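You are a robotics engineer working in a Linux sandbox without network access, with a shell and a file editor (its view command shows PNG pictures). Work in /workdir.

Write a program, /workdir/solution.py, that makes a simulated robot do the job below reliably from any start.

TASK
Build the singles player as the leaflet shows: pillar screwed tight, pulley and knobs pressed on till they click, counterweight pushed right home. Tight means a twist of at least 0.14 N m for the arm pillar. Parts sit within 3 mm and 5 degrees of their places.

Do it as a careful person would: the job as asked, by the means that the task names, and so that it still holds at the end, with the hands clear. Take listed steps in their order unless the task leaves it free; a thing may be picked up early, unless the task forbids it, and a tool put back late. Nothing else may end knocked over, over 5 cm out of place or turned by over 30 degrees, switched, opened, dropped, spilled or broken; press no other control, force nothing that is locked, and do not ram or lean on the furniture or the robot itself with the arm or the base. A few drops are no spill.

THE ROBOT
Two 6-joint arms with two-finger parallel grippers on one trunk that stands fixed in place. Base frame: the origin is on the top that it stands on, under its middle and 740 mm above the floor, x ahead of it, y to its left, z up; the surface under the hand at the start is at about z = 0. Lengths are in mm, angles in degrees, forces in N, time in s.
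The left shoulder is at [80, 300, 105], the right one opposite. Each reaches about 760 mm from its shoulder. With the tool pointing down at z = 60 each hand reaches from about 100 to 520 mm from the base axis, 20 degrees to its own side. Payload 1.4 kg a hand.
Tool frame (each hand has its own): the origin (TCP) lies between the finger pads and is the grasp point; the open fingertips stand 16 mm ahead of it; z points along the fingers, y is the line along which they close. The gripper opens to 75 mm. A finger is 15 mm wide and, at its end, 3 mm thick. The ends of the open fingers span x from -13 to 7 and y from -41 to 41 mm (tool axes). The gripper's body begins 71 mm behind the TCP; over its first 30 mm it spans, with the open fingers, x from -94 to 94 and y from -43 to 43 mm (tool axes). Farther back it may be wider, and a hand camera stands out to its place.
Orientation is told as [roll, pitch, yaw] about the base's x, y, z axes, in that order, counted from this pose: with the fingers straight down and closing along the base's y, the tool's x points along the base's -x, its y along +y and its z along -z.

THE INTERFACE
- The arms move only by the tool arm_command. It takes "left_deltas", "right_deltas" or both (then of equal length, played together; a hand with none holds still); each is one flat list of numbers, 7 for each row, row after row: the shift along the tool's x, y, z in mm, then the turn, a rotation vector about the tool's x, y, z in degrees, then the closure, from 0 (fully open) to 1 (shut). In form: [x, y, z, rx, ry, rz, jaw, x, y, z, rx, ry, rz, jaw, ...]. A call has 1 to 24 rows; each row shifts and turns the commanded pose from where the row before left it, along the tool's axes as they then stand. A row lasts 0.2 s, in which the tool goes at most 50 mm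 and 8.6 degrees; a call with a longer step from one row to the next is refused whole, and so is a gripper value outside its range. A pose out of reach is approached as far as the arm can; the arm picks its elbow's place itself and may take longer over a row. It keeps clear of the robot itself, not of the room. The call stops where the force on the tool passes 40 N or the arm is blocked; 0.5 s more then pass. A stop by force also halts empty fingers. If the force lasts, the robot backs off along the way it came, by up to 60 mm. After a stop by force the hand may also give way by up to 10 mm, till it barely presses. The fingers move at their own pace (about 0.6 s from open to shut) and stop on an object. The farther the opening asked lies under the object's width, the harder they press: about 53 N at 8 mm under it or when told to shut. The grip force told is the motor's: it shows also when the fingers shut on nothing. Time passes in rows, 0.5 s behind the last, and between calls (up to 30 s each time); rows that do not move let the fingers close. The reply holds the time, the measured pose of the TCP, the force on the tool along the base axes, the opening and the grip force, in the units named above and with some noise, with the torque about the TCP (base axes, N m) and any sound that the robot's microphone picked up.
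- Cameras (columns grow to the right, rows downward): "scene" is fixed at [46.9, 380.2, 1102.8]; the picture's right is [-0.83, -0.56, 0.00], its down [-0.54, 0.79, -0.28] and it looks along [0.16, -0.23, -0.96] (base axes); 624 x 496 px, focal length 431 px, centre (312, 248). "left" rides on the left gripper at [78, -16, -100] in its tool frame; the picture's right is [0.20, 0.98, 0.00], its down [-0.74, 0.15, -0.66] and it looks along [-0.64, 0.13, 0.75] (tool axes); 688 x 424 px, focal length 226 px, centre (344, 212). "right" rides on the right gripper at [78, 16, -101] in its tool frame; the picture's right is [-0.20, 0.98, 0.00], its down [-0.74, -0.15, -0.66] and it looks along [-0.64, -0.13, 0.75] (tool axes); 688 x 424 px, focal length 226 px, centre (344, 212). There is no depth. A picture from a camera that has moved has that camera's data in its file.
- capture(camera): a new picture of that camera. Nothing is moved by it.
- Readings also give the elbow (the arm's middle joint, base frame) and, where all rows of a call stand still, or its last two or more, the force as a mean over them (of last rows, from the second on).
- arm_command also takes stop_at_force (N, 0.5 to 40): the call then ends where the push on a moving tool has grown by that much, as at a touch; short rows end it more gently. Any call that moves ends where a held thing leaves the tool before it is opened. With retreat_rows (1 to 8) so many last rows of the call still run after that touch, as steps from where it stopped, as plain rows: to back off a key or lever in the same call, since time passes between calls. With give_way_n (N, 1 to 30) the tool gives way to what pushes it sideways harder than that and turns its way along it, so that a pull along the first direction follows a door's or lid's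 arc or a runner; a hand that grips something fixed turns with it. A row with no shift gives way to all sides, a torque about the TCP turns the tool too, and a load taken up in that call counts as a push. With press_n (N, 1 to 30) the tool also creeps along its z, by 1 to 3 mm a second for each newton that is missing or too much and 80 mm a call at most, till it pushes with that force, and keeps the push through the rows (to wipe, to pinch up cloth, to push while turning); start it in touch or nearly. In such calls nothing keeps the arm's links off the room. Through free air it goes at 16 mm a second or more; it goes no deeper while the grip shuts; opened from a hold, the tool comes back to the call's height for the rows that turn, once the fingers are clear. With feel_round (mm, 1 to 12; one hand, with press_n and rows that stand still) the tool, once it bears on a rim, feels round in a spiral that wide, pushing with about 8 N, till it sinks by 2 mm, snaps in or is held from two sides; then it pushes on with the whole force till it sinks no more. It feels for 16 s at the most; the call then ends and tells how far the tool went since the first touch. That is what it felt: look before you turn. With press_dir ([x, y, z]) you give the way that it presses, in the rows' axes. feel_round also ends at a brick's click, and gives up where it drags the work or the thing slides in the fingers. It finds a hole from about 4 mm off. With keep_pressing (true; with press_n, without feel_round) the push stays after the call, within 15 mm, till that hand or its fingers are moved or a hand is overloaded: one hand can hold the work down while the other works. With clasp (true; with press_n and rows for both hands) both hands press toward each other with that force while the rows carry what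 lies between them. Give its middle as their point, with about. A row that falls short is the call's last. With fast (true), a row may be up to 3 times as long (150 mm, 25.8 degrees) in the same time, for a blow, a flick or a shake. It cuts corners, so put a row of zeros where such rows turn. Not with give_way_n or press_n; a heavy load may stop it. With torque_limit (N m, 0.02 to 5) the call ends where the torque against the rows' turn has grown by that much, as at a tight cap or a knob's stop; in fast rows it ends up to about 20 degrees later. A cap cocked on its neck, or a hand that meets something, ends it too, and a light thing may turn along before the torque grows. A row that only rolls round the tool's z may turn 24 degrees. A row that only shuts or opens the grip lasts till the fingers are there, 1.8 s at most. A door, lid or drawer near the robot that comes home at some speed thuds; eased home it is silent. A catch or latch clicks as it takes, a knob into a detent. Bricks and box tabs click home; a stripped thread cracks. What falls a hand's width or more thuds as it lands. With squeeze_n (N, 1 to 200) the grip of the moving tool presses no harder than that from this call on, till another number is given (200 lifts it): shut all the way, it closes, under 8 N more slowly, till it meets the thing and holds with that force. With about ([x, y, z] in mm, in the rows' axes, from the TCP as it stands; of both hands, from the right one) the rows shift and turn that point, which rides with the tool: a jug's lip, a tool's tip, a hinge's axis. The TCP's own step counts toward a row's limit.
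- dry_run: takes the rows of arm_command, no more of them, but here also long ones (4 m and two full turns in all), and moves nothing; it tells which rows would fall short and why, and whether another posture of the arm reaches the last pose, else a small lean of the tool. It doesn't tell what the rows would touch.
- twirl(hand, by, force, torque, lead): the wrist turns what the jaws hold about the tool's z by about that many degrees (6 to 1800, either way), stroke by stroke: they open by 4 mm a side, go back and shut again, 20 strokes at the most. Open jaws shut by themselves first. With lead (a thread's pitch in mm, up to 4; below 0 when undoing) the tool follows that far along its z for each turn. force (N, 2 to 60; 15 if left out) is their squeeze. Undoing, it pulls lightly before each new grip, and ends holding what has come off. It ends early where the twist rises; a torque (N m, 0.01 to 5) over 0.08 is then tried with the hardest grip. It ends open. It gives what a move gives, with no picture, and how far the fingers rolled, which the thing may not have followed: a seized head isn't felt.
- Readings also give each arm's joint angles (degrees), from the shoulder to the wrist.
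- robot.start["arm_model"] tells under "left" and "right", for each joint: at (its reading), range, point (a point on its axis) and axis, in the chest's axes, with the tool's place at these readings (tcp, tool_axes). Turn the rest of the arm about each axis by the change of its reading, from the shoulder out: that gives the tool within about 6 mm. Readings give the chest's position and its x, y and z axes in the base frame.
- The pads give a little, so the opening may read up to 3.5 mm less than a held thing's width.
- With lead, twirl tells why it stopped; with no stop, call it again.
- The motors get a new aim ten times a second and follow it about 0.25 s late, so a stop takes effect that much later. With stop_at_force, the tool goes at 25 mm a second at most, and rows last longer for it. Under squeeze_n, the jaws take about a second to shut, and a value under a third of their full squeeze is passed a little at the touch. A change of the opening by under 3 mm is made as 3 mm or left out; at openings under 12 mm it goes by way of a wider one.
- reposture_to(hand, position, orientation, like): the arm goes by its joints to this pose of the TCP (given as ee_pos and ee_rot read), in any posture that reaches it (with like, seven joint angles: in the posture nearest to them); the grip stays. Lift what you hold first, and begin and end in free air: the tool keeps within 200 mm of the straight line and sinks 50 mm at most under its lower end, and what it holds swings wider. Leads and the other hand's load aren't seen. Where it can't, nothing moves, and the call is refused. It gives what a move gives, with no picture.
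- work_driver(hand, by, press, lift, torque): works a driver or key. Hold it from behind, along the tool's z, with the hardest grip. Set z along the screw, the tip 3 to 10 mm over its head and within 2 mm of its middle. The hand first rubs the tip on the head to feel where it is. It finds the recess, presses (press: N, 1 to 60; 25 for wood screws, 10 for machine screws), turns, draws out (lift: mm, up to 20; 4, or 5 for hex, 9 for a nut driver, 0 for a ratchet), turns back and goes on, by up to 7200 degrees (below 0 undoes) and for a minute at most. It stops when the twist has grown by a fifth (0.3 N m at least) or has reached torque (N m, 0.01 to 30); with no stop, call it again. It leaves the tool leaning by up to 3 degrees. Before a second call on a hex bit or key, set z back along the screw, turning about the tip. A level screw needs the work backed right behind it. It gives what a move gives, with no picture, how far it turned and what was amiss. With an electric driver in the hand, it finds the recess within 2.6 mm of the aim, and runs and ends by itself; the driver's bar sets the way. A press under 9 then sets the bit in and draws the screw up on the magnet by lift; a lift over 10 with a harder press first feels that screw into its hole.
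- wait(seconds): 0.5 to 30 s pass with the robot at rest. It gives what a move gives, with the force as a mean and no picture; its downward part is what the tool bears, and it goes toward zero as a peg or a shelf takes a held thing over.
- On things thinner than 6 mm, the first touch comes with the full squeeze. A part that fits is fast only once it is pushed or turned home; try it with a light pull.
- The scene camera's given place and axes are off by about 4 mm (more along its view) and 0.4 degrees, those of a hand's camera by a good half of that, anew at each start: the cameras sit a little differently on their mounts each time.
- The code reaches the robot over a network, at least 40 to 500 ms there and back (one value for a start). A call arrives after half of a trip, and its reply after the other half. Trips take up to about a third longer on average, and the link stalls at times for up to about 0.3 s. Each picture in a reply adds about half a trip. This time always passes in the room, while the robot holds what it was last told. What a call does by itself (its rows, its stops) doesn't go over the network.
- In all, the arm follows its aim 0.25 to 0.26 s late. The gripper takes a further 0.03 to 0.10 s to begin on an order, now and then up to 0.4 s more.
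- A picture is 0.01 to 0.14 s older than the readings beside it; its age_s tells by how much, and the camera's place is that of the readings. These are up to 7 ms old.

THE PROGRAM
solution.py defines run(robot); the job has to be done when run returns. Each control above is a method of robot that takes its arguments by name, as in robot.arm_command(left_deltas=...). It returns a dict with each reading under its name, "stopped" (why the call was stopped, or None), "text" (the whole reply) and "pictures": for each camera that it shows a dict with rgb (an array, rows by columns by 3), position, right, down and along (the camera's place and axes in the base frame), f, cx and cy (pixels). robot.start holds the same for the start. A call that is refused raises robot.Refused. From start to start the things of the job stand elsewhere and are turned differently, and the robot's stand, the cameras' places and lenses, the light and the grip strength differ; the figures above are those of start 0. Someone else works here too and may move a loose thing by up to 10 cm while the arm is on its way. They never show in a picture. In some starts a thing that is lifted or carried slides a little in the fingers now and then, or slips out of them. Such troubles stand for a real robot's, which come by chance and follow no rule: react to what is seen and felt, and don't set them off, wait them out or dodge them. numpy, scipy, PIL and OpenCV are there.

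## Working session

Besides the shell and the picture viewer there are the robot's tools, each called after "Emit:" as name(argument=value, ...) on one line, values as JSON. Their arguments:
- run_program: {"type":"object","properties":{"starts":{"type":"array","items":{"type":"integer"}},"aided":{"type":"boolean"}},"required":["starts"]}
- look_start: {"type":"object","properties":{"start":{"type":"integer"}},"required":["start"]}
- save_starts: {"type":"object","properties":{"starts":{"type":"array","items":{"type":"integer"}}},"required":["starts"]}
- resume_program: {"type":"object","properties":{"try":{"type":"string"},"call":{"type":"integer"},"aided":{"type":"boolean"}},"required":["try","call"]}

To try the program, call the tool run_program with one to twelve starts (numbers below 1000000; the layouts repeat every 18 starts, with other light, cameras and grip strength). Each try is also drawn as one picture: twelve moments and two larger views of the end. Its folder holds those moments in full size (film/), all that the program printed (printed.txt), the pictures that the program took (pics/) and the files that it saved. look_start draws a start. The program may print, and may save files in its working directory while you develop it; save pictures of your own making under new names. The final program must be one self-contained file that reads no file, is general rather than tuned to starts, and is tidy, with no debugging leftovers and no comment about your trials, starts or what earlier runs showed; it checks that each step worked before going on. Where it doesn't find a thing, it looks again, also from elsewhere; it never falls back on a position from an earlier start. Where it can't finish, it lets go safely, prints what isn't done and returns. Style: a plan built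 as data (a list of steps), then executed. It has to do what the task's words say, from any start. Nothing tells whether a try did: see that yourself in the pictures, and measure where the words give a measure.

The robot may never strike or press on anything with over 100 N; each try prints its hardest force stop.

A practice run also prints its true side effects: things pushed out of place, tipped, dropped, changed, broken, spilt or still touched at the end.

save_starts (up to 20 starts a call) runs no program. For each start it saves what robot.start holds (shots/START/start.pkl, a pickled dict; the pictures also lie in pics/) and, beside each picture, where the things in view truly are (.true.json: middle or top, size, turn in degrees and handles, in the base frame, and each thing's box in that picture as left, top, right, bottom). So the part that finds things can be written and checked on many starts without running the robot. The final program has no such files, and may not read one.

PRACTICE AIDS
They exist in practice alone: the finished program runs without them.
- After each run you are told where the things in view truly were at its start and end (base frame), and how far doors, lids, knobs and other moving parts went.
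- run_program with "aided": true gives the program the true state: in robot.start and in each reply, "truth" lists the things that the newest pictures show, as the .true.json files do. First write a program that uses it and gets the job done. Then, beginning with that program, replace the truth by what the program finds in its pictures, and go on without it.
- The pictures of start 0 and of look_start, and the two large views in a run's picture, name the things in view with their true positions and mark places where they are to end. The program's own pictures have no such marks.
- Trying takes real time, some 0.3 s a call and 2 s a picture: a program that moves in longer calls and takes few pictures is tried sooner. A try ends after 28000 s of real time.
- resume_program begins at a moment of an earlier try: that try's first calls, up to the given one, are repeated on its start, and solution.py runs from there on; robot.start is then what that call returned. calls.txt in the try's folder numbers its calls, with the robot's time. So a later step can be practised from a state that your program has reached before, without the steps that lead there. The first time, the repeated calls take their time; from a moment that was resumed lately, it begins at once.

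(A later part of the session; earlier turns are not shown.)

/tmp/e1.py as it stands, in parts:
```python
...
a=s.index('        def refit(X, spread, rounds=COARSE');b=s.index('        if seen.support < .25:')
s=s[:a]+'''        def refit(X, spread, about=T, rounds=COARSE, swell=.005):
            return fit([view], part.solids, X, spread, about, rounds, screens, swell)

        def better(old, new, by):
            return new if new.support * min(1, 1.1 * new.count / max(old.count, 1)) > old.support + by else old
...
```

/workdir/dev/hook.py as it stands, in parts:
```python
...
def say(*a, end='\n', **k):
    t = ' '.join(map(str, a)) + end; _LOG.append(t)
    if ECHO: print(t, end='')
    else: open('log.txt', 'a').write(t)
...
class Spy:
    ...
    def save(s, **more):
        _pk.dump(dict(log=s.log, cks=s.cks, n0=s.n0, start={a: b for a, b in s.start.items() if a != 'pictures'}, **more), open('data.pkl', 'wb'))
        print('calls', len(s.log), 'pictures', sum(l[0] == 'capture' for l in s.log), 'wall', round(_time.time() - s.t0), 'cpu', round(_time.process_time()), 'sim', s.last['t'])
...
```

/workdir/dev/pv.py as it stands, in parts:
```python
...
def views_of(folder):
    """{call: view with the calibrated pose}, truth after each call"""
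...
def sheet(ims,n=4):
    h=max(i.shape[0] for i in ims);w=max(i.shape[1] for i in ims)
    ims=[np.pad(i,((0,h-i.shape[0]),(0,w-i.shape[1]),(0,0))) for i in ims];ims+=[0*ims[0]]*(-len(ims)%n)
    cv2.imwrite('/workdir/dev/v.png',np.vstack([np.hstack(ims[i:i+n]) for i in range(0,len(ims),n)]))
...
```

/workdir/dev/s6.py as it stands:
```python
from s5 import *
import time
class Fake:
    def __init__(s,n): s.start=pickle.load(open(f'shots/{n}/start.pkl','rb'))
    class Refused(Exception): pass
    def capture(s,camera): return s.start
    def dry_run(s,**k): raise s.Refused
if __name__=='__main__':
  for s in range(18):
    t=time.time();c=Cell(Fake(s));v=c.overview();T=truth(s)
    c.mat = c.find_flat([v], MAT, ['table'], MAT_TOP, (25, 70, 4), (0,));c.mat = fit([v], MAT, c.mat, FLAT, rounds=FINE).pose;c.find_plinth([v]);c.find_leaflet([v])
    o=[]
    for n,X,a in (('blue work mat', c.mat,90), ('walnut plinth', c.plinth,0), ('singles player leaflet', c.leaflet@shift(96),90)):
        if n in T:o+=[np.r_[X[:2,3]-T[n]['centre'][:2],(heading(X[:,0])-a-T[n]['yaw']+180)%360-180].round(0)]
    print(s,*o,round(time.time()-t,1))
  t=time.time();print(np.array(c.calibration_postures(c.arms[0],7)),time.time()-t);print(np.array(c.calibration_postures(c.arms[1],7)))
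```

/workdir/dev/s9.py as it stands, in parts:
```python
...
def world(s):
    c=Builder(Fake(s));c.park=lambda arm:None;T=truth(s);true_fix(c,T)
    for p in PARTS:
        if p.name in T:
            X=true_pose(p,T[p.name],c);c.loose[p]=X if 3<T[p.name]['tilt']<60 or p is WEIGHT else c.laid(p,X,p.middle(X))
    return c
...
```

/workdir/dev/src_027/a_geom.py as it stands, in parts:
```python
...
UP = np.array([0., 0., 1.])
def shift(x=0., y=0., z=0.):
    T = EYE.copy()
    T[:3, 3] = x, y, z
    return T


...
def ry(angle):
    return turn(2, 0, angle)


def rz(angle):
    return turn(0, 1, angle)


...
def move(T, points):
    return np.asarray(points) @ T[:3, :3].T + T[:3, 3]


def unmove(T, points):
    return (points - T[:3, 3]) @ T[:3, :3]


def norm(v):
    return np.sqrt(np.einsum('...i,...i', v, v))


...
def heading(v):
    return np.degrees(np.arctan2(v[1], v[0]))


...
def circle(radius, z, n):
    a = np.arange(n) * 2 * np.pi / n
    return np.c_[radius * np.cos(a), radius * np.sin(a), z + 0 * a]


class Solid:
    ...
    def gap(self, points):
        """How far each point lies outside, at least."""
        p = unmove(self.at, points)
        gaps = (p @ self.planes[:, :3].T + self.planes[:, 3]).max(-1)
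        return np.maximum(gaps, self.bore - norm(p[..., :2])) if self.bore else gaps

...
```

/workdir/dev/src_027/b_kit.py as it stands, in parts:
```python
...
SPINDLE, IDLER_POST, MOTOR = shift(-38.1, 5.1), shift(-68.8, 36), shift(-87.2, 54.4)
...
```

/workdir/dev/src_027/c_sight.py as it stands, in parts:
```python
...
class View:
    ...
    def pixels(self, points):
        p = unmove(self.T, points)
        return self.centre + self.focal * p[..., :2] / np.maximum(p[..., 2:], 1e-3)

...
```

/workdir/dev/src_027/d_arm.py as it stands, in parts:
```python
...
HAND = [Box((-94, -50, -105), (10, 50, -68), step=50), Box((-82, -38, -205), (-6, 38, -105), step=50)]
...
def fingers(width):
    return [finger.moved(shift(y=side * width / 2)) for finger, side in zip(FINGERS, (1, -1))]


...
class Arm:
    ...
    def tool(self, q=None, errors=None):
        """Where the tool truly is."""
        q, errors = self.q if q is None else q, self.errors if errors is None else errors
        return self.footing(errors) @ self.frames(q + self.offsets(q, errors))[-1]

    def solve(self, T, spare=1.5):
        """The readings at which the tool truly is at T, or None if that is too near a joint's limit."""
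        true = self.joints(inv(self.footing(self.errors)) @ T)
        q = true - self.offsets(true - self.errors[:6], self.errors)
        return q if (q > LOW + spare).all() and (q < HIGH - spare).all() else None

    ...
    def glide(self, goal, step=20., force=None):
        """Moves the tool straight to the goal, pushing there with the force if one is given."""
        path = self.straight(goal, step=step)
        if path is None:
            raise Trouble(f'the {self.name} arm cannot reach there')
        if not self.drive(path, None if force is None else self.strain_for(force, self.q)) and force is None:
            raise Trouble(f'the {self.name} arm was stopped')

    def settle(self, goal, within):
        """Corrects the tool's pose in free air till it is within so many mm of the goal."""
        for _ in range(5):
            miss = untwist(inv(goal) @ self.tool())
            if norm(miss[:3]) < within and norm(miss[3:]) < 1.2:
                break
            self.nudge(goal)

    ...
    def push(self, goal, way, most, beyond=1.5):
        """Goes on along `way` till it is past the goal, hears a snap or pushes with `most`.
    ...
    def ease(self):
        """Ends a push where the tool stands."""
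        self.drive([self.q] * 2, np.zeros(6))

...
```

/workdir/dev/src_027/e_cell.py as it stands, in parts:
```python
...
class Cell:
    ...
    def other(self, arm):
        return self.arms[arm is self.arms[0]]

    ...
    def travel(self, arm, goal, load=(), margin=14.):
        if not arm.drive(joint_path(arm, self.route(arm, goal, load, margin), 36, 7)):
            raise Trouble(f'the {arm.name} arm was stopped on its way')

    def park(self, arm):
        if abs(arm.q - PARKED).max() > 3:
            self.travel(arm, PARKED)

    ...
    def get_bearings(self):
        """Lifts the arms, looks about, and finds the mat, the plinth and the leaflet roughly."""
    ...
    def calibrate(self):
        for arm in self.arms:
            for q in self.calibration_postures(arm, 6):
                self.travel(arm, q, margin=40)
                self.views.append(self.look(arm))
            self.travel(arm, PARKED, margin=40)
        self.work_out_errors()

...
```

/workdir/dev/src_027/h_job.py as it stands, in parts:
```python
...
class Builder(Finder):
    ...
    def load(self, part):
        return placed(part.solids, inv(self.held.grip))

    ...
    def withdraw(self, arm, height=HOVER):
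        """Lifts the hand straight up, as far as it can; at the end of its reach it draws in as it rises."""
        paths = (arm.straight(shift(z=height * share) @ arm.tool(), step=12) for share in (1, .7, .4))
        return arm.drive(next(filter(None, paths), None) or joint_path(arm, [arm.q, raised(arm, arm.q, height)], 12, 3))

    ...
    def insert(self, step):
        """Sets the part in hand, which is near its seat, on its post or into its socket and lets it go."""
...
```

```bash
cd /workdir; python3 - <<'E'
import json,glob
for s in range(18):
    for f in glob.glob(f'shots/{s}/pics/*scene*.true.json'):
        t=json.load(open(f)); t=t if isinstance(t,list) else t.get('things',t)
        d={x['name']:x for x in t}
        print(s,d['walnut plinth']['centre'],d['walnut plinth']['yaw'])
E
cat build.sh; grep -c "no hand can" runs/02[3-7]_*/log.txt | grep -v ':0'; grep -c "come down\|arm was stopped" runs/02[5-7]_*/log.txt | grep -v ':0'; cat dev/s9.py
```

```text
0 [340.0, 160.0, 51.0] -90.0
1 [360.0, 252.0, 51.0] 10.0
2 [290.0, -190.0, 51.0] -90.0
3 [277.0, 135.0, 51.0] 167.0
4 [369.0, 141.0, 51.0] -84.0
5 [314.0, -37.0, 51.0] -78.0
6 [358.0, 32.0, 51.0] 2.0
7 [340.0, -40.0, 51.0] -90.0
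8 [308.0, -224.0, 51.0] 84.0
9 [340.0, 60.0, 51.0] -90.0
10 [306.0, 195.0, 51.0] -164.0
11 [344.0, -262.0, 51.0] 169.0
12 [340.0, 160.0, 51.0] -90.0
13 [357.0, 252.0, 51.0] -11.0
14 [372.0, 258.0, 51.0] -169.0
15 [370.0, 135.0, 51.0] 0.0
16 [340.0, 260.0, 51.0] -90.0
17 [290.0, 110.0, 51.0] -90.0
#!/bin/bash
# usage: build.sh [dev add-on files]
cd /workdir; cat src/[a-z]_*.py > dev/sol.py; cat dev/sol.py "$@" > solution.py; cat dev/sol.py dev/hook.py > dev/solh.py; python3 -m py_compile solution.py; wc -l dev/sol.py
runs/023_start58/log.txt:5
runs/023_start59/log.txt:5
runs/023_start61/log.txt:5
runs/023_start62/log.txt:5
runs/023_start64/log.txt:4
runs/023_start75/log.txt:6
runs/024_start87/log.txt:1
runs/024_start93/log.txt:5
runs/026_start120/log.txt:5
runs/026_start122/log.txt:5
runs/026_start129/log.txt:1
runs/027_start147/log.txt:4
runs/025_start100/log.txt:1
runs/025_start103/log.txt:1
runs/025_start111/log.txt:1
runs/025_start94/log.txt:1
runs/026_start115/log.txt:1
runs/026_start119/log.txt:1
runs/026_start122/log.txt:1
runs/026_start129/log.txt:5
runs/026_start130/log.txt:1
runs/027_start144/log.txt:1
runs/027_start147/log.txt:2
runs/027_start148/log.txt:1
from s6 import *
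def world(s):
    c=Builder(Fake(s));c.park=lambda arm:None;T=truth(s);true_fix(c,T)
    for p in PARTS:
        if p.name in T:
            X=true_pose(p,T[p.name],c);c.loose[p]=X if 3<T[p.name]['tilt']<60 or p is WEIGHT else c.laid(p,X,p.middle(X))
    return c
def lean(h): T=h.tool;return int(round(np.degrees(np.arcsin(T[2,0]))))
if __name__=='__main__':
  for s in map(int,sys.argv[1:]):
    c=world(s);out=[];t=time.time()
    for st in PLAN:
        o=st.part.name.split()[-1][:5]+':'
        if st.part in c.loose:
          for n in range(4):
            try: a,b,fin=Planner(c,st).next_carry(c.loose[st.part])
            except Trouble as e: o+='!!'+str(e);break
            o+=f'{a.arm.name[0].upper()}{lean(a)}/{lean(b)}'+('' if fin else f'@{b.pose[0,3]:.0f},{b.pose[1,3]:.0f}>')
            if fin:break
            X=b.pose;c.loose[st.part]=c.laid(st.part,untilted(squared(st.part,X) if X[2,2]<.7 else X),st.part.middle(X))
          try:
            if st.how=='squeeze': h=Planner(c,st).pinch(19);o+=f'+{h.arm.name[0]}{lean(h)}'
            if st.how=='screw': h=Planner(c,st).strokes();o+=f'+{h[0].arm.name[0]}{lean(h[0])}x{len(h)}'
          except Trouble as e: o+='!!'+str(e)
          del c.loose[st.part]
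        c.built.append(st);out.append(o)
    print(s,*out,round(time.time()-t))
```

```bash
cd /workdir; cat > dev/probe.py <<'E'

def run(robot):
    spy = Spy(robot); c = Builder(spy)
    c.get_bearings(); c.calibrate()
    tip = move(c.plinth @ SPINDLE, np.array([0, 0, 46.5]))
    arm = min(c.arms, key=lambda a: norm(a.foot - tip[:2])); c.park(c.other(arm))
    az = heading(tip[:2] - arm.foot); out = []
    arm.jaw = 40.
    def pose(u, y, h): return shift(*tip) @ rz(az) @ shift(-u, -y, h) @ ry(217)
    c.travel(arm, arm.solve(pose(60, 0, 60)))
    for u in (20, 40, 55, 70, 85, 100, 113, 125):
        for y in (-52, -44, -36, -28, -22, -11, 0, 11, 22, 28, 36, 44, 52):
            if u < 60 and (abs(y) > 40 or abs(y) < 20 and y): continue
            try:
                arm.glide(pose(u, y, 30), 20); arm.glide(pose(u, y, 22), 8); arm.settle(pose(u, y, 22), 2)
                short = arm.push(pose(u, y, -9), -UP, 3, 0)
                p = unmove(arm.tool(), tip); h = arm.tool()[2, 3] - tip[2]
                say('probe', arm.name, u, y, 'h', round(h, 1), 'tool', p.round(1), 'F', spy.last[arm.name + '_force'], spy.last[arm.name + '_torque'])
                out.append((arm.name, u, y, h, p, spy.last[arm.name + '_force']))
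                arm.ease(); arm.glide(shift(z=30 - h) @ arm.tool(), 15)
            except Trouble as e: say('probe', u, y, e)
    c.withdraw(arm); spy.save(probe=out)
E
./build.sh dev/hook.py dev/probe.py
```

```text
2258 dev/sol.py
```

Emit:
run_program(starts=[2,3], aided=true)

```text
start 2: the program crashed; ended at 122 s after 60 calls; force stops 0; side effects: none; picture: runs/028_start2/film.png
truly, at the start (base frame, mm): walnut plinth middle [290.0, -190.0, 51.0], turned -90.0 degrees; brass bearing middle [64.0, 72.0, 5.0], turned -5.0 degrees; platter hub middle [40.0, -159.0, 10.0], turned 174.0 degrees; idler wheel middle [182.0, -450.0, 17.0], turned -2.0 degrees; spoked platter middle [340.0, 103.0, 13.0], turned -54.0 degrees; singles adapter middle [-28.0, -349.0, 7.0], turned 111.0 degrees; arm rest middle [400.0, -535.0, 32.0], turned -90.0 degrees; tone arm middle [308.0, -389.0, 19.0], turned -90.0 degrees; counterweight middle [305.0, -465.0, 23.0], turned -90.0 degrees; motor pulley middle [157.0, 124.0, 16.0], turned -91.0 degrees; arm pillar middle [451.0, -459.0, 21.0], turned -139.0 degrees; speed knob middle [359.0, -527.0, 17.0], turned -34.0 degrees; volume knob middle [269.0, -518.0, 17.0], turned 19.0 degrees
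truly, at the end (base frame, mm): walnut plinth middle [290.0, -190.0, 51.0], turned -90.0 degrees; brass bearing middle [64.0, 72.0, 5.0], turned -5.0 degrees; platter hub middle [40.0, -159.0, 10.0], turned 174.0 degrees; idler wheel middle [182.0, -450.0, 17.0], turned -2.0 degrees; spoked platter middle [340.0, 103.0, 13.0], turned -54.0 degrees; singles adapter middle [-28.0, -349.0, 7.0], turned 111.0 degrees; arm rest middle [400.0, -535.0, 32.0], turned -90.0 degrees; tone arm middle [308.0, -389.0, 19.0], turned -90.0 degrees; counterweight middle [305.0, -465.0, 23.0], turned -90.0 degrees; motor pulley middle [157.0, 124.0, 16.0], turned -91.0 degrees; arm pillar middle [451.0, -459.0, 21.0], turned -139.0 degrees; speed knob middle [359.0, -527.0, 17.0], turned -34.0 degrees; volume knob middle [269.0, -518.0, 17.0], turned 19.0 degrees; blue work mat middle [305.0, -190.0, 7.0], turned -90.0 degrees
Traceback (most recent call last):
  File "solution.py", line 2345, in run
    c.travel(arm, arm.solve(pose(60, 0, 60)))
    ~~~~~~~~^^^^^^^^^^^^^^^^^^^^^^^^^^^^^^^^^
  File "solution.py", line 1095, in travel
    if not arm.drive(joint_path(arm, self.route(arm, goal, load, margin), 36, 7)):
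                                     ~~~~~~~~~~^^^^^^^^^^^^^^^^^^^^^^^^^
  File "solution.py", line 1090, in route
    if free(stations, margin * share):
       ~~~~^^^^^^^^^^^^^^^^^^^^^^^^^^
  File "solution.py", line 1068, in free
    path = joint_path(arm, stations, 9, 2.5)
  File "solution.py", line 969, in joint_path
    points = np.array([arm.frames(a + (b - a) * t)[-1][:3, 3] for t in np.linspace(0, 1, 4)])
                                       ~~^~~
TypeError: unsupported operand type(s) for -: 'NoneType' and 'float'

start 3: the program crashed; ended at 125 s after 60 calls; force stops 0; side effects: none; picture: runs/028_start3/film.png
truly, at the start (base frame, mm): walnut plinth middle [277.0, 135.0, 51.0], turned 167.0 degrees; brass bearing middle [141.0, 356.0, 10.0], turned -169.0 degrees; platter hub middle [216.0, 367.0, 18.0], turned -124.0 degrees; idler wheel middle [220.0, -204.0, 17.0], turned 6.0 degrees; spoked platter middle [401.0, 446.0, 13.0], turned -70.0 degrees; singles adapter middle [162.0, -80.0, 15.0], turned 154.0 degrees; arm rest middle [400.0, -235.0, 32.0], turned -90.0 degrees; tone arm middle [308.0, -89.0, 19.0], turned -90.0 degrees; counterweight middle [305.0, -165.0, 23.0], turned -90.0 degrees; motor pulley middle [138.0, 464.0, 8.0], turned 88.0 degrees; arm pillar middle [447.0, -153.0, 21.0], turned 72.0 degrees; speed knob middle [424.0, -271.0, 17.0], turned -89.0 degrees; volume knob middle [286.0, -288.0, 17.0], turned 103.0 degrees; blue work mat middle [305.0, 110.0, 7.0], turned -90.0 degrees; singles player leaflet middle [582.0, 97.0, 133.0], turned -89.0 degrees
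truly, at the end (base frame, mm): walnut plinth middle [277.0, 135.0, 51.0], turned 167.0 degrees; brass bearing middle [141.0, 356.0, 10.0], turned -169.0 degrees; platter hub middle [216.0, 367.0, 18.0], turned -124.0 degrees; idler wheel middle [220.0, -204.0, 17.0], turned 6.0 degrees; spoked platter middle [401.0, 446.0, 13.0], turned -70.0 degrees; singles adapter middle [162.0, -80.0, 15.0], turned 154.0 degrees; arm rest middle [400.0, -235.0, 32.0], turned -90.0 degrees; tone arm middle [308.0, -89.0, 19.0], turned -90.0 degrees; counterweight middle [305.0, -165.0, 23.0], turned -90.0 degrees; motor pulley middle [138.0, 464.0, 8.0], turned 88.0 degrees; arm pillar middle [447.0, -153.0, 21.0], turned 72.0 degrees; speed knob middle [424.0, -271.0, 17.0], turned -89.0 degrees; volume knob middle [286.0, -288.0, 17.0], turned 103.0 degrees; blue work mat middle [305.0, 110.0, 7.0], turned -90.0 degrees
Traceback (most recent call last):
  File "solution.py", line 2345, in run
    c.travel(arm, arm.solve(pose(60, 0, 60)))
    ~~~~~~~~^^^^^^^^^^^^^^^^^^^^^^^^^^^^^^^^^
  File "solution.py", line 1095, in travel
    if not arm.drive(joint_path(arm, self.route(arm, goal, load, margin), 36, 7)):
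                                     ~~~~~~~~~~^^^^^^^^^^^^^^^^^^^^^^^^^
  File "solution.py", line 1090, in route
    if free(stations, margin * share):
       ~~~~^^^^^^^^^^^^^^^^^^^^^^^^^^
  File "solution.py", line 1068, in free
    path = joint_path(arm, stations, 9, 2.5)
  File "solution.py", line 969, in joint_path
    points = np.array([arm.frames(a + (b - a) * t)[-1][:3, 3] for t in np.linspace(0, 1, 4)])
                                       ~~^~~
TypeError: unsupported operand type(s) for -: 'NoneType' and 'float'
```

```bash
cd /workdir/dev; export OMP_NUM_THREADS=1 OPENBLAS_NUM_THREADS=1; python3 - <<'E'
from s9 import *
for s in (2,3,17,8):
    c=world(s);tip=move(c.plinth@SPINDLE,np.array([0,0,46.5]))
    arm=min(c.arms,key=lambda a:norm(a.foot-tip[:2]));az=heading(tip[:2]-arm.foot)
    print(s,arm.name,norm(tip[:2]-arm.foot))
    for turn in (0,60,90,-60,-90,110,-110):
      for L in (37,):
        print(turn,L,[ (lambda q: q.round(0) if q is not None else None)(arm.solve(shift(*tip)@rz(az+turn)@shift(-u,y,h)@ry(180+L))) for u,y,h in ((20,0,30),(125,50,30),(125,-50,-9))])
E
```

```text
Traceback (most recent call last):
  File "<stdin>", line 3, in <module>
  File "/workdir/dev/s9.py", line 3, in world
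    c=Builder(Fake(s));c.park=lambda arm:None;T=truth(s);true_fix(c,T)
              ~~~~^^^
  File "/workdir/dev/s6.py", line 4, in __init__
    def __init__(s,n): s.start=pickle.load(open(f'shots/{n}/start.pkl','rb'))
                                           ~~~~^^^^^^^^^^^^^^^^^^^^^^^^^^^^^
FileNotFoundError: [Errno 2] No such file or directory: 'shots/2/start.pkl'
```

```bash
cd /workdir; export OMP_NUM_THREADS=1 OPENBLAS_NUM_THREADS=1; PYTHONPATH=dev python3 - <<'E'
from s9 import *
for s in (2,3):
    c=world(s);tip=move(c.plinth@SPINDLE,np.array([0,0,46.5]))
    arm=min(c.arms,key=lambda a:norm(a.foot-tip[:2]));az=heading(tip[:2]-arm.foot)
    print(s,arm.name,norm(tip[:2]-arm.foot))
    for turn in (0,60,90,-60,-90,110,-110):
      for L in (37,):
        print(turn,L,*[ (lambda q: q.round(0) if q is not None else None)(arm.solve(shift(*tip)@rz(az+turn)@shift(-u,y,h)@ry(180+L))) for u,y,h in ((20,0,30),(125,50,30),(125,-50,-9))])
E
```

```text
Traceback (most recent call last):
  File "<stdin>", line 1, in <module>
  File "/workdir/dev/s9.py", line 1, in <module>
    from s6 import *
  File "/workdir/dev/s6.py", line 1, in <module>
    from s5 import *
  File "/workdir/dev/s5.py", line 2, in <module>
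    from solh import *
  File "/workdir/dev/solh.py", line 16, in <module>
    import cv2
ModuleNotFoundError: No module named 'cv2'
```

```bash
cd /workdir; export OMP_NUM_THREADS=1 OPENBLAS_NUM_THREADS=1; python3 - <<'E'
import sys;sys.path.insert(0,'dev')
from s9 import *
for s in (2,3):
    c=world(s);tip=move(c.plinth@SPINDLE,np.array([0,0,46.5]))
    arm=min(c.arms,key=lambda a:norm(a.foot-tip[:2]));az=heading(tip[:2]-arm.foot)
    print(s,arm.name,norm(tip[:2]-arm.foot))
    for turn in (0,60,90,-60,-90,110,-110):
      for L in (37,):
        print(turn,L,*[ (lambda q: q.round(0) if q is not None else None)(arm.solve(shift(*tip)@rz(az+turn)@shift(-u,y,h)@ry(180+L))) for u,y,h in ((20,0,30),(125,50,30),(125,-50,-9))])
E
```

```text
2 right 277.858993016242
0 37 None None None
60 37 None [ 40.   3. 118.  84. 118. -46.] [ 29.  22. 103.  74. 122. -58.]
90 37 [ 54.  13. 105.  78. 123. -63.] [ 34.  -7. 125.  63. 126. -87.] [ 34.  17. 109.  55. 127. -88.]
-60 37 None [35. 19. 97. 83. 57. 57.] [ 24.   6. 123.  75.  61.  45.]
-90 37 [ 10.  13. 105.  78.  56.  62.] [ 30.  15. 102.  65.  53.  87.] [ 29.  -3. 132.  54.  53.  86.]
110 37 [ 56.   1. 118.  64. 126. -85.] None [  37.   13.  114.   41.  125. -109.]
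-110 37 [  8.   1. 118.  64.  53.  84.] [ 27.  10. 108.  50.  54. 109.] [ 34.  -8. 137.  36.  55. 116.]
3 left 309.6344401562333
0 37 None None None
60 37 None [ 28.  10. 110.  85.  61.  46.] [38. 28. 94. 78. 57. 57.]
90 37 [15. 19. 97. 79. 56. 65.] [ 33.   0. 119.  63.  53.  87.] [ 33.  24. 100.  58.  53.  88.]
-60 37 None [ 32.  26.  88.  85. 122. -57.] [ 42.  13. 116.  76. 118. -47.]
-90 37 [ 55.  19.  98.  78. 124. -66.] [ 37.  21.  94.  66. 127. -88.] [ 37.   3. 125.  53. 127. -88.]
110 37 [ 13.   7. 112.  63.  53.  88.] [ 37.  -4. 124.  45.  56. 116.] [ 31.  19. 106.  43.  54. 109.]
-110 37 [ 57.   7. 112.  62. 126. -88.] [  39.   17.  100.   51.  125. -110.] None
```

```bash
cd /workdir; sed -i 's/az = heading(tip\[:2\] - arm.foot); out/az = heading(tip[:2] - arm.foot) + 90 * arm.side; out/' dev/probe.py; ./build.sh dev/hook.py dev/probe.py
```

```text
2258 dev/sol.py
```

Emit:
run_program(starts=[2,3], aided=true)

```text
start 2: the program ran to its end; ended at 1033 s after 739 calls; force stops 0; side effects: none; picture: runs/029_start2/film.png
truly, at the start (base frame, mm): walnut plinth middle [290.0, -190.0, 51.0], turned -90.0 degrees; brass bearing middle [64.0, 72.0, 5.0], turned -5.0 degrees; platter hub middle [40.0, -159.0, 10.0], turned 174.0 degrees; idler wheel middle [182.0, -450.0, 17.0], turned -2.0 degrees; spoked platter middle [340.0, 103.0, 13.0], turned -54.0 degrees; singles adapter middle [-28.0, -349.0, 7.0], turned 111.0 degrees; arm rest middle [400.0, -535.0, 32.0], turned -90.0 degrees; tone arm middle [308.0, -389.0, 19.0], turned -90.0 degrees; counterweight middle [305.0, -465.0, 23.0], turned -90.0 degrees; motor pulley middle [157.0, 124.0, 16.0], turned -91.0 degrees; arm pillar middle [451.0, -459.0, 21.0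], turned -139.0 degrees; speed knob middle [359.0, -527.0, 17.0], turned -34.0 degrees; volume knob middle [269.0, -518.0, 17.0], turned 19.0 degrees
truly, at the end (base frame, mm): walnut plinth middle [290.0, -190.0, 51.0], turned -90.0 degrees; brass bearing middle [64.0, 72.0, 5.0], turned -5.0 degrees; platter hub middle [40.0, -159.0, 10.0], turned 174.0 degrees; idler wheel middle [182.0, -450.0, 17.0], turned -2.0 degrees; spoked platter middle [340.0, 103.0, 13.0], turned -54.0 degrees; singles adapter middle [-28.0, -349.0, 7.0], turned 111.0 degrees; tone arm middle [308.0, -389.0, 19.0], turned -90.0 degrees; counterweight middle [305.0, -465.0, 23.0], turned -90.0 degrees; motor pulley middle [157.0, 124.0, 16.0], turned -91.0 degrees; volume knob middle [269.0, -518.0, 17.0], turned 19.0 degrees; blue work mat middle [305.0, -190.0, 7.0], turned -90.0 degrees; singles player leaflet middle [584.0, -174.0, 133.0], turned -92.0 degrees
calls 739 pictures 19 wall 1267 cpu 22 sim 1032.6

start 3: the program ran to its end; ended at 1057 s after 712 calls; force stops 0; side effects: none; picture: runs/029_start3/film.png
truly, at the start (base frame, mm): walnut plinth middle [277.0, 135.0, 51.0], turned 167.0 degrees; brass bearing middle [141.0, 356.0, 10.0], turned -169.0 degrees; platter hub middle [216.0, 367.0, 18.0], turned -124.0 degrees; idler wheel middle [220.0, -204.0, 17.0], turned 6.0 degrees; spoked platter middle [401.0, 446.0, 13.0], turned -70.0 degrees; singles adapter middle [162.0, -80.0, 15.0], turned 154.0 degrees; arm rest middle [400.0, -235.0, 32.0], turned -90.0 degrees; tone arm middle [308.0, -89.0, 19.0], turned -90.0 degrees; counterweight middle [305.0, -165.0, 23.0], turned -90.0 degrees; motor pulley middle [138.0, 464.0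, 8.0], turned 88.0 degrees; arm pillar middle [447.0, -153.0, 21.0], turned 72.0 degrees; speed knob middle [424.0, -271.0, 17.0], turned -89.0 degrees; volume knob middle [286.0, -288.0, 17.0], turned 103.0 degrees; blue work mat middle [305.0, 110.0, 7.0], turned -90.0 degrees; singles player leaflet middle [582.0, 97.0, 133.0], turned -89.0 degrees
truly, at the end (base frame, mm): walnut plinth middle [277.0, 135.0, 51.0], turned 167.0 degrees; brass bearing middle [141.0, 356.0, 10.0], turned -169.0 degrees; platter hub middle [216.0, 367.0, 18.0], turned -124.0 degrees; idler wheel middle [220.0, -204.0, 17.0], turned 6.0 degrees; spoked platter middle [401.0, 446.0, 13.0], turned -70.0 degrees; singles adapter middle [162.0, -80.0, 15.0], turned 154.0 degrees; arm rest middle [400.0, -235.0, 32.0], turned -90.0 degrees; tone arm middle [308.0, -90.0, 19.0], turned -90.0 degrees; counterweight middle [305.0, -165.0, 23.0], turned -90.0 degrees; motor pulley middle [138.0, 464.0, 8.0], turned 88.0 degrees; arm pillar middle [448.0, -150.0, 21.0], turned 74.0 degrees; speed knob middle [424.0, -271.0, 17.0], turned -89.0 degrees; volume knob middle [286.0, -288.0, 17.0], turned 103.0 degrees; blue work mat middle [305.0, 110.0, 7.0], turned -90.0 degrees; singles player leaflet middle [582.0, 97.0, 133.0], turned -89.0 degrees
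calls 712 pictures 19 wall 1257 cpu 23 sim 1056.5
```

```bash
cd /workdir/dev; export OMP_NUM_THREADS=1 OPENBLAS_NUM_THREADS=1; python3 - <<'E'
from pv import *
for run in ('029_start2','029_start3'):
    d=__import__('pickle').load(open('/workdir/runs/'+run+'/data.pkl','rb'));P=d['probe']
    print(run,P[0][0],'(contact height of TCP over the tip; . = none)')
    ys=sorted({p[2] for p in P});print('  u\\y',*[f'{y:6d}' for y in ys])
    model=[*fingers(40),*HAND]
    for u in sorted({p[1] for p in P}):
        row={p[2]:p for p in P if p[1]==u}
        print(f'{u:5d}',*[f'{row[y][3]:6.1f}' if y in row and row[y][3]>-8 else '     .' if y in row else '      ' for y in ys])
        m=[]
        for y in ys:
            hs=np.arange(25,-12,-.5);pts=np.array([unmove(shift(-u,-y,h)@ry(217),np.zeros(3)) for h in hs])
            tips=pts[:,None]+ (circle(3,0,8)@ry(217)[:3,:3])[None]
            g=np.min([s.gap(tips).min(1) for s in model],axis=0);m.append(hs[np.argmax(g<0)] if (g<0).any() else None)
        print('   md',*[f'{x:6.1f}' if x is not None else '     -' for x in m])
E
grep probe ../runs/029_start2/log.txt | awk '$6>-8' | cut -c1-120 | head -60
```

```text
029_start2 right (contact height of TCP over the tip; . = none)
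  u\y    -52    -44    -36    -28    -22    -11      0     11     22     28     36     44     52
   20                    .      .   13.0             .          12.0   12.9      .              
   md      -      -   -8.0    7.5    9.0      -      -      -    9.0    7.5   -8.0      -      -
   40                    .    8.5    9.0             .           8.8    8.9      .              
   md      -      -   -0.5    2.5    3.5      -      -      -    3.5    2.5   -0.5      -      -
   55                    .    6.7    6.2             .           6.0    6.2    6.1              
   md      -      -   -4.0   -2.0   -0.5      -      -      -   -0.5   -2.0   -4.0      -      -
   70      .      .    6.7    5.8    7.1      .      .      .      .    6.9    6.9    4.1      .
   md      -  -10.5   -8.0   -6.5   -6.5      -      -      -   -6.5   -6.5   -8.0  -10.5      -
   85      .      .    9.1    8.3    8.4      .      .      .      .    9.8    9.1    8.8      .
   md      -      -      -      -      -      -      -      -      -      -      -      -      -
  100      .      .   13.4   13.5      .   -3.9   -3.1   -2.9   -3.9   13.9   14.0   13.5      .
   md   -8.5   -8.0   -8.0   -8.0   -8.0   -8.0   -8.0   -8.0   -8.0   -8.0   -8.0   -8.0   -8.5
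  113      .      .      .    7.2   -2.8    6.5    7.4    7.3    7.3   10.0   10.1    7.3      .
   md    1.5    2.0    2.0    2.0    2.0    2.0    2.0    2.0    2.0    2.0    2.0    2.0    1.5
  125      .      .      .      .      .      .      .   -7.6   -3.5      .      .      .      .
   md   -7.0   -6.0   -6.0   -6.0   -6.0   -6.0   -6.0   -6.0   -6.0   -6.0   -6.0   -6.0   -7.0
029_start3 left (contact height of TCP over the tip; . = none)
  u\y    -52    -44    -36    -28    -22    -11      0     11     22     28     36     44     52
   20                    .      .   13.3             .          13.6   13.1      .              
   md      -      -   -8.0    7.5    9.0      -      -      -    9.0    7.5   -8.0      -      -
   40                    .    8.6    4.4             .           9.0    8.6      .              
   md      -      -   -0.5    2.5    3.5      -      -      -    3.5    2.5   -0.5      -      -
   55                  6.5    6.7      .             .           7.6    6.5    6.3              
   md      -      -   -4.0   -2.0   -0.5      -      -      -   -0.5   -2.0   -4.0      -      -
   70      .      .    5.6    6.6      .      .      .      .    5.9    5.7    5.8      .      .
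   md      -  -10.5   -8.0   -6.5   -6.5      -      -      -   -6.5   -6.5   -8.0  -10.5      -
   85      .    7.1    9.5    8.9    8.7      .      .      .      .    8.9    8.7    8.4      .
   md      -      -      -      -      -      -      -      -      -      -      -      -      -
  100      .   13.7   14.2   14.1   -1.7   -2.2   -2.9   -2.0      .   13.9   13.5   13.2      .
   md   -8.5   -8.0   -8.0   -8.0   -8.0   -8.0   -8.0   -8.0   -8.0   -8.0   -8.0   -8.0   -8.5
  113      .    3.3    6.2    8.1    7.4    7.0    7.2    7.0   -3.0   -3.6   -3.3    9.1      .
   md    1.5    2.0    2.0    2.0    2.0    2.0    2.0    2.0    2.0    2.0    2.0    2.0    1.5
  125      .      .      .      .   -5.4   -4.3   -3.8   -3.7   -6.3      .      .      .      .
   md   -7.0   -6.0   -6.0   -6.0   -6.0   -6.0   -6.0   -6.0   -6.0   -6.0   -6.0   -6.0   -7.0
probe right 20 -22 h 13.0 tool [-25.2 -20.3  -2.9] F [4.6, -0.8, 5.8] [-0.29, 0.08, 0.08]
probe right 20 22 h 12.0 tool [-26.4  20.2  -5.6] F [-0.6, -2.9, 5.6] [-0.05, 0.02, -0.02]
probe right 20 28 h 12.9 tool [-24.4  28.4  -2.7] F [1.3, -1.9, 5.6] [-0.14, -0.1, -0.05]
probe right 40 -28 h 8.5 tool [-37.2 -27.7 -17.2] F [3.1, -1.4, 8.9] [-0.49, 0.02, 0.14]
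probe right 40 -22 h 9.0 tool [-39.1 -21.  -18.4] F [1.9, -1.0, 7.9] [-0.37, -0.03, 0.14]
probe right 40 22 h 8.8 tool [-37.6  23.4 -18.1] F [1.2, -1.2, 10.6] [-0.3, -0.37, -0.1]
probe right 40 28 h 8.9 tool [-36.9  27.4 -17.1] F [1.7, -2.5, 11.2] [-0.26, -0.38, -0.13]
probe right 55 -28 h 6.7 tool [-48.2 -28.3 -28.4] F [3.9, -0.1, 7.9] [-0.59, -0.02, 0.14]
probe right 55 -22 h 6.2 tool [-49.2 -22.8 -29.4] F [2.8, -0.8, 9.7] [-0.63, -0.04, 0.08]
probe right 55 22 h 6.0 tool [-49.1  23.  -29.3] F [2.5, -1.0, 4.7] [-0.29, -0.2, -0.03]
probe right 55 28 h 6.2 tool [-48.4  26.7 -29. ] F [0.0, -1.6, 8.6] [-0.37, -0.36, -0.14]
probe right 55 36 h 6.1 tool [-49.3  35.  -29.4] F [0.1, -2.9, 9.5] [-0.34, -0.48, -0.16]
probe right 70 -36 h 6.7 tool [-59.5 -37.6 -37.6] F [1.1, 0.2, 8.0] [-0.67, -0.03, 0.14]
probe right 70 -28 h 5.8 tool [-59.9 -31.8 -38.3] F [1.6, -1.2, 8.9] [-0.76, -0.14, 0.09]
probe right 70 -22 h 7.1 tool [-58.5 -23.6 -37.2] F [2.3, 0.5, 9.3] [-0.74, -0.09, 0.16]
probe right 70 28 h 6.9 tool [-58.1  27.5 -36.6] F [1.8, -2.2, 9.4] [-0.47, -0.45, -0.12]
probe right 70 36 h 6.9 tool [-58.7  33.6 -37.2] F [2.2, -2.0, 11.1] [-0.52, -0.57, -0.18]
probe right 70 44 h 4.1 tool [-56.9  43.3 -38.6] F [-0.1, -0.5, 8.4] [-0.36, -0.39, -0.15]
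probe right 85 -36 h 9.1 tool [-72.2 -34.8 -44.2] F [4.8, 0.1, 12.2] [-1.2, -0.15, 0.28]
probe right 85 -28 h 8.3 tool [-73.4 -28.8 -44.5] F [4.9, 0.1, 10.6] [-1.02, -0.22, 0.21]
probe right 85 -22 h 8.4 tool [-71.9 -23.1 -43.5] F [1.9, -0.8, 10.2] [-0.95, -0.3, 0.06]
probe right 85 28 h 9.8 tool [-73.8  29.8 -44.4] F [1.5, -1.3, 8.3] [-0.56, -0.55, -0.21]
probe right 85 36 h 9.1 tool [-73.6  34.9 -44.4] F [-0.3, -2.1, 11.1] [-0.77, -0.9, -0.34]
probe right 85 44 h 8.8 tool [-73.9  43.6 -45.2] F [0.6, -2.4, 7.7] [-0.54, -0.59, -0.31]
probe right 100 -36 h 13.4 tool [-89.2 -35.  -50.2] F [2.5, -1.3, 9.5] [-1.05, -0.34, 0.13]
probe right 100 -28 h 13.5 tool [-87.5 -27.1 -49.1] F [4.1, 0.6, 7.8] [-0.89, -0.28, 0.1]
probe right 100 -11 h -3.9 tool [-76.4 -11.7 -62.4] F [1.3, -0.5, 10.3] [-1.04, -0.43, -0.02]
probe right 100 0 h -3.1 tool [-77.6  -0.7 -62.3] F [0.0, -1.1, 10.7] [-0.89, -0.46, -0.14]
probe right 100 11 h -2.9 tool [-79.1   6.7 -62.9] F [0.1, -2.0, 11.4] [-1.03, -0.71, -0.23]
probe right 100 22 h -3.9 tool [-78.6  20.7 -63.2] F [0.1, -1.9, 13.5] [-1.04, -0.99, -0.33]
probe right 100 28 h 13.9 tool [-88.7  27.6 -50.1] F [0.8, -1.1, 10.1] [-0.98, -0.85, -0.29]
probe right 100 36 h 14.0 tool [-88.4  37.3 -49.5] F [0.1, -0.2, 10.5] [-0.8, -0.84, -0.31]
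probe right 100 44 h 13.5 tool [-88.9  43.2 -50.2] F [-0.1, -1.8, 11.8] [-0.89, -1.01, -0.39]
probe right 113 -28 h 7.2 tool [-96.6 -27.8 -62.7] F [-1.0, 1.8, 8.3] [-0.76, -0.23, -0.03]
probe right 113 -22 h -2.8 tool [-88.1 -20.4 -69.7] F [1.6, 0.1, 9.1] [-1.21, -0.39, 0.11]
probe right 113 -11 h 6.5 tool [-94.2  -9.6 -62.8] F [3.5, 0.7, 9.8] [-1.03, -0.48, -0.01]
probe right 113 0 h 7.4 tool [-96.1  -0.  -63.3] F [2.5, -1.4, 10.5] [-1.13, -0.66, -0.11]
probe right 113 11 h 7.3 tool [-95.3   9.6 -63. ] F [1.8, 0.0, 11.6] [-1.19, -0.84, -0.22]
probe right 113 22 h 7.3 tool [-95.   22.2 -62.8] F [0.1, -0.3, 11.4] [-1.22, -0.92, -0.35]
probe right 113 28 h 10.0 tool [-96.9  25.5 -62. ] F [2.4, 0.7, 8.0] [-0.68, -0.62, -0.11]
probe right 113 36 h 10.1 tool [-97.   34.1 -62. ] F [-0.6, 0.0, 5.1] [-0.41, -0.35, -0.11]
probe right 113 44 h 7.3 tool [-96.4  43.1 -63. ] F [-1.7, 0.7, 11.3] [-0.82, -0.92, -0.28]
probe right 125 11 h -7.6 tool [-95.6  10.3 -85.4] F [1.1, 0.7, 5.5] [-0.37, -0.16, -0.05]
probe right 125 22 h -3.5 tool [-96.5  19.8 -77.4] F [-0.3, 0.2, 10.3] [-1.11, -0.83, -0.28]
```

```bash
cd /workdir/dev; export OMP_NUM_THREADS=1 OPENBLAS_NUM_THREADS=1; python3 - <<'E'
from pv import *
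c,get,out,d=views_of('027_start147')
ns=[n for n in out if out[n][0].side==1]
ims=[]
for n in (ns[2],120):
    v=get(n);T=v.arm.tool(v.q);w=v.width
    im=cv2.resize(v.rgb[...,::-1],None,fx=3,fy=3,interpolation=cv2.INTER_CUBIC)
    im=np.clip(im*1.5,0,255).astype(np.uint8)
    for s in (1,-1):
        for pts,col in (([(7.5,0,15.5),(-7.5,0,15.5),(-25,0,-3.5),(-38,0,-17.5),(-48.5,0,-29),(-59,0,-37.5),(-73,0,-44.5),(-88.5,0,-50),(-94,0,-52),(-94,0,-62)],(0,255,0)),([(-4,0,15.5),(-18,0,0),(-45,0,-36),(-60,0,-65)],(0,0,255))):
            P=move(T,np.array(pts)+(0,s*w/2,0));u=((v.pixels(P)+.5)*3-.5).round().astype(np.int32)
            cv2.polylines(im,[u],False,col,1)
    ims.append(im[430:1200,450:1600])
sheet(ims,1)
E
```

```text
(no output)
```

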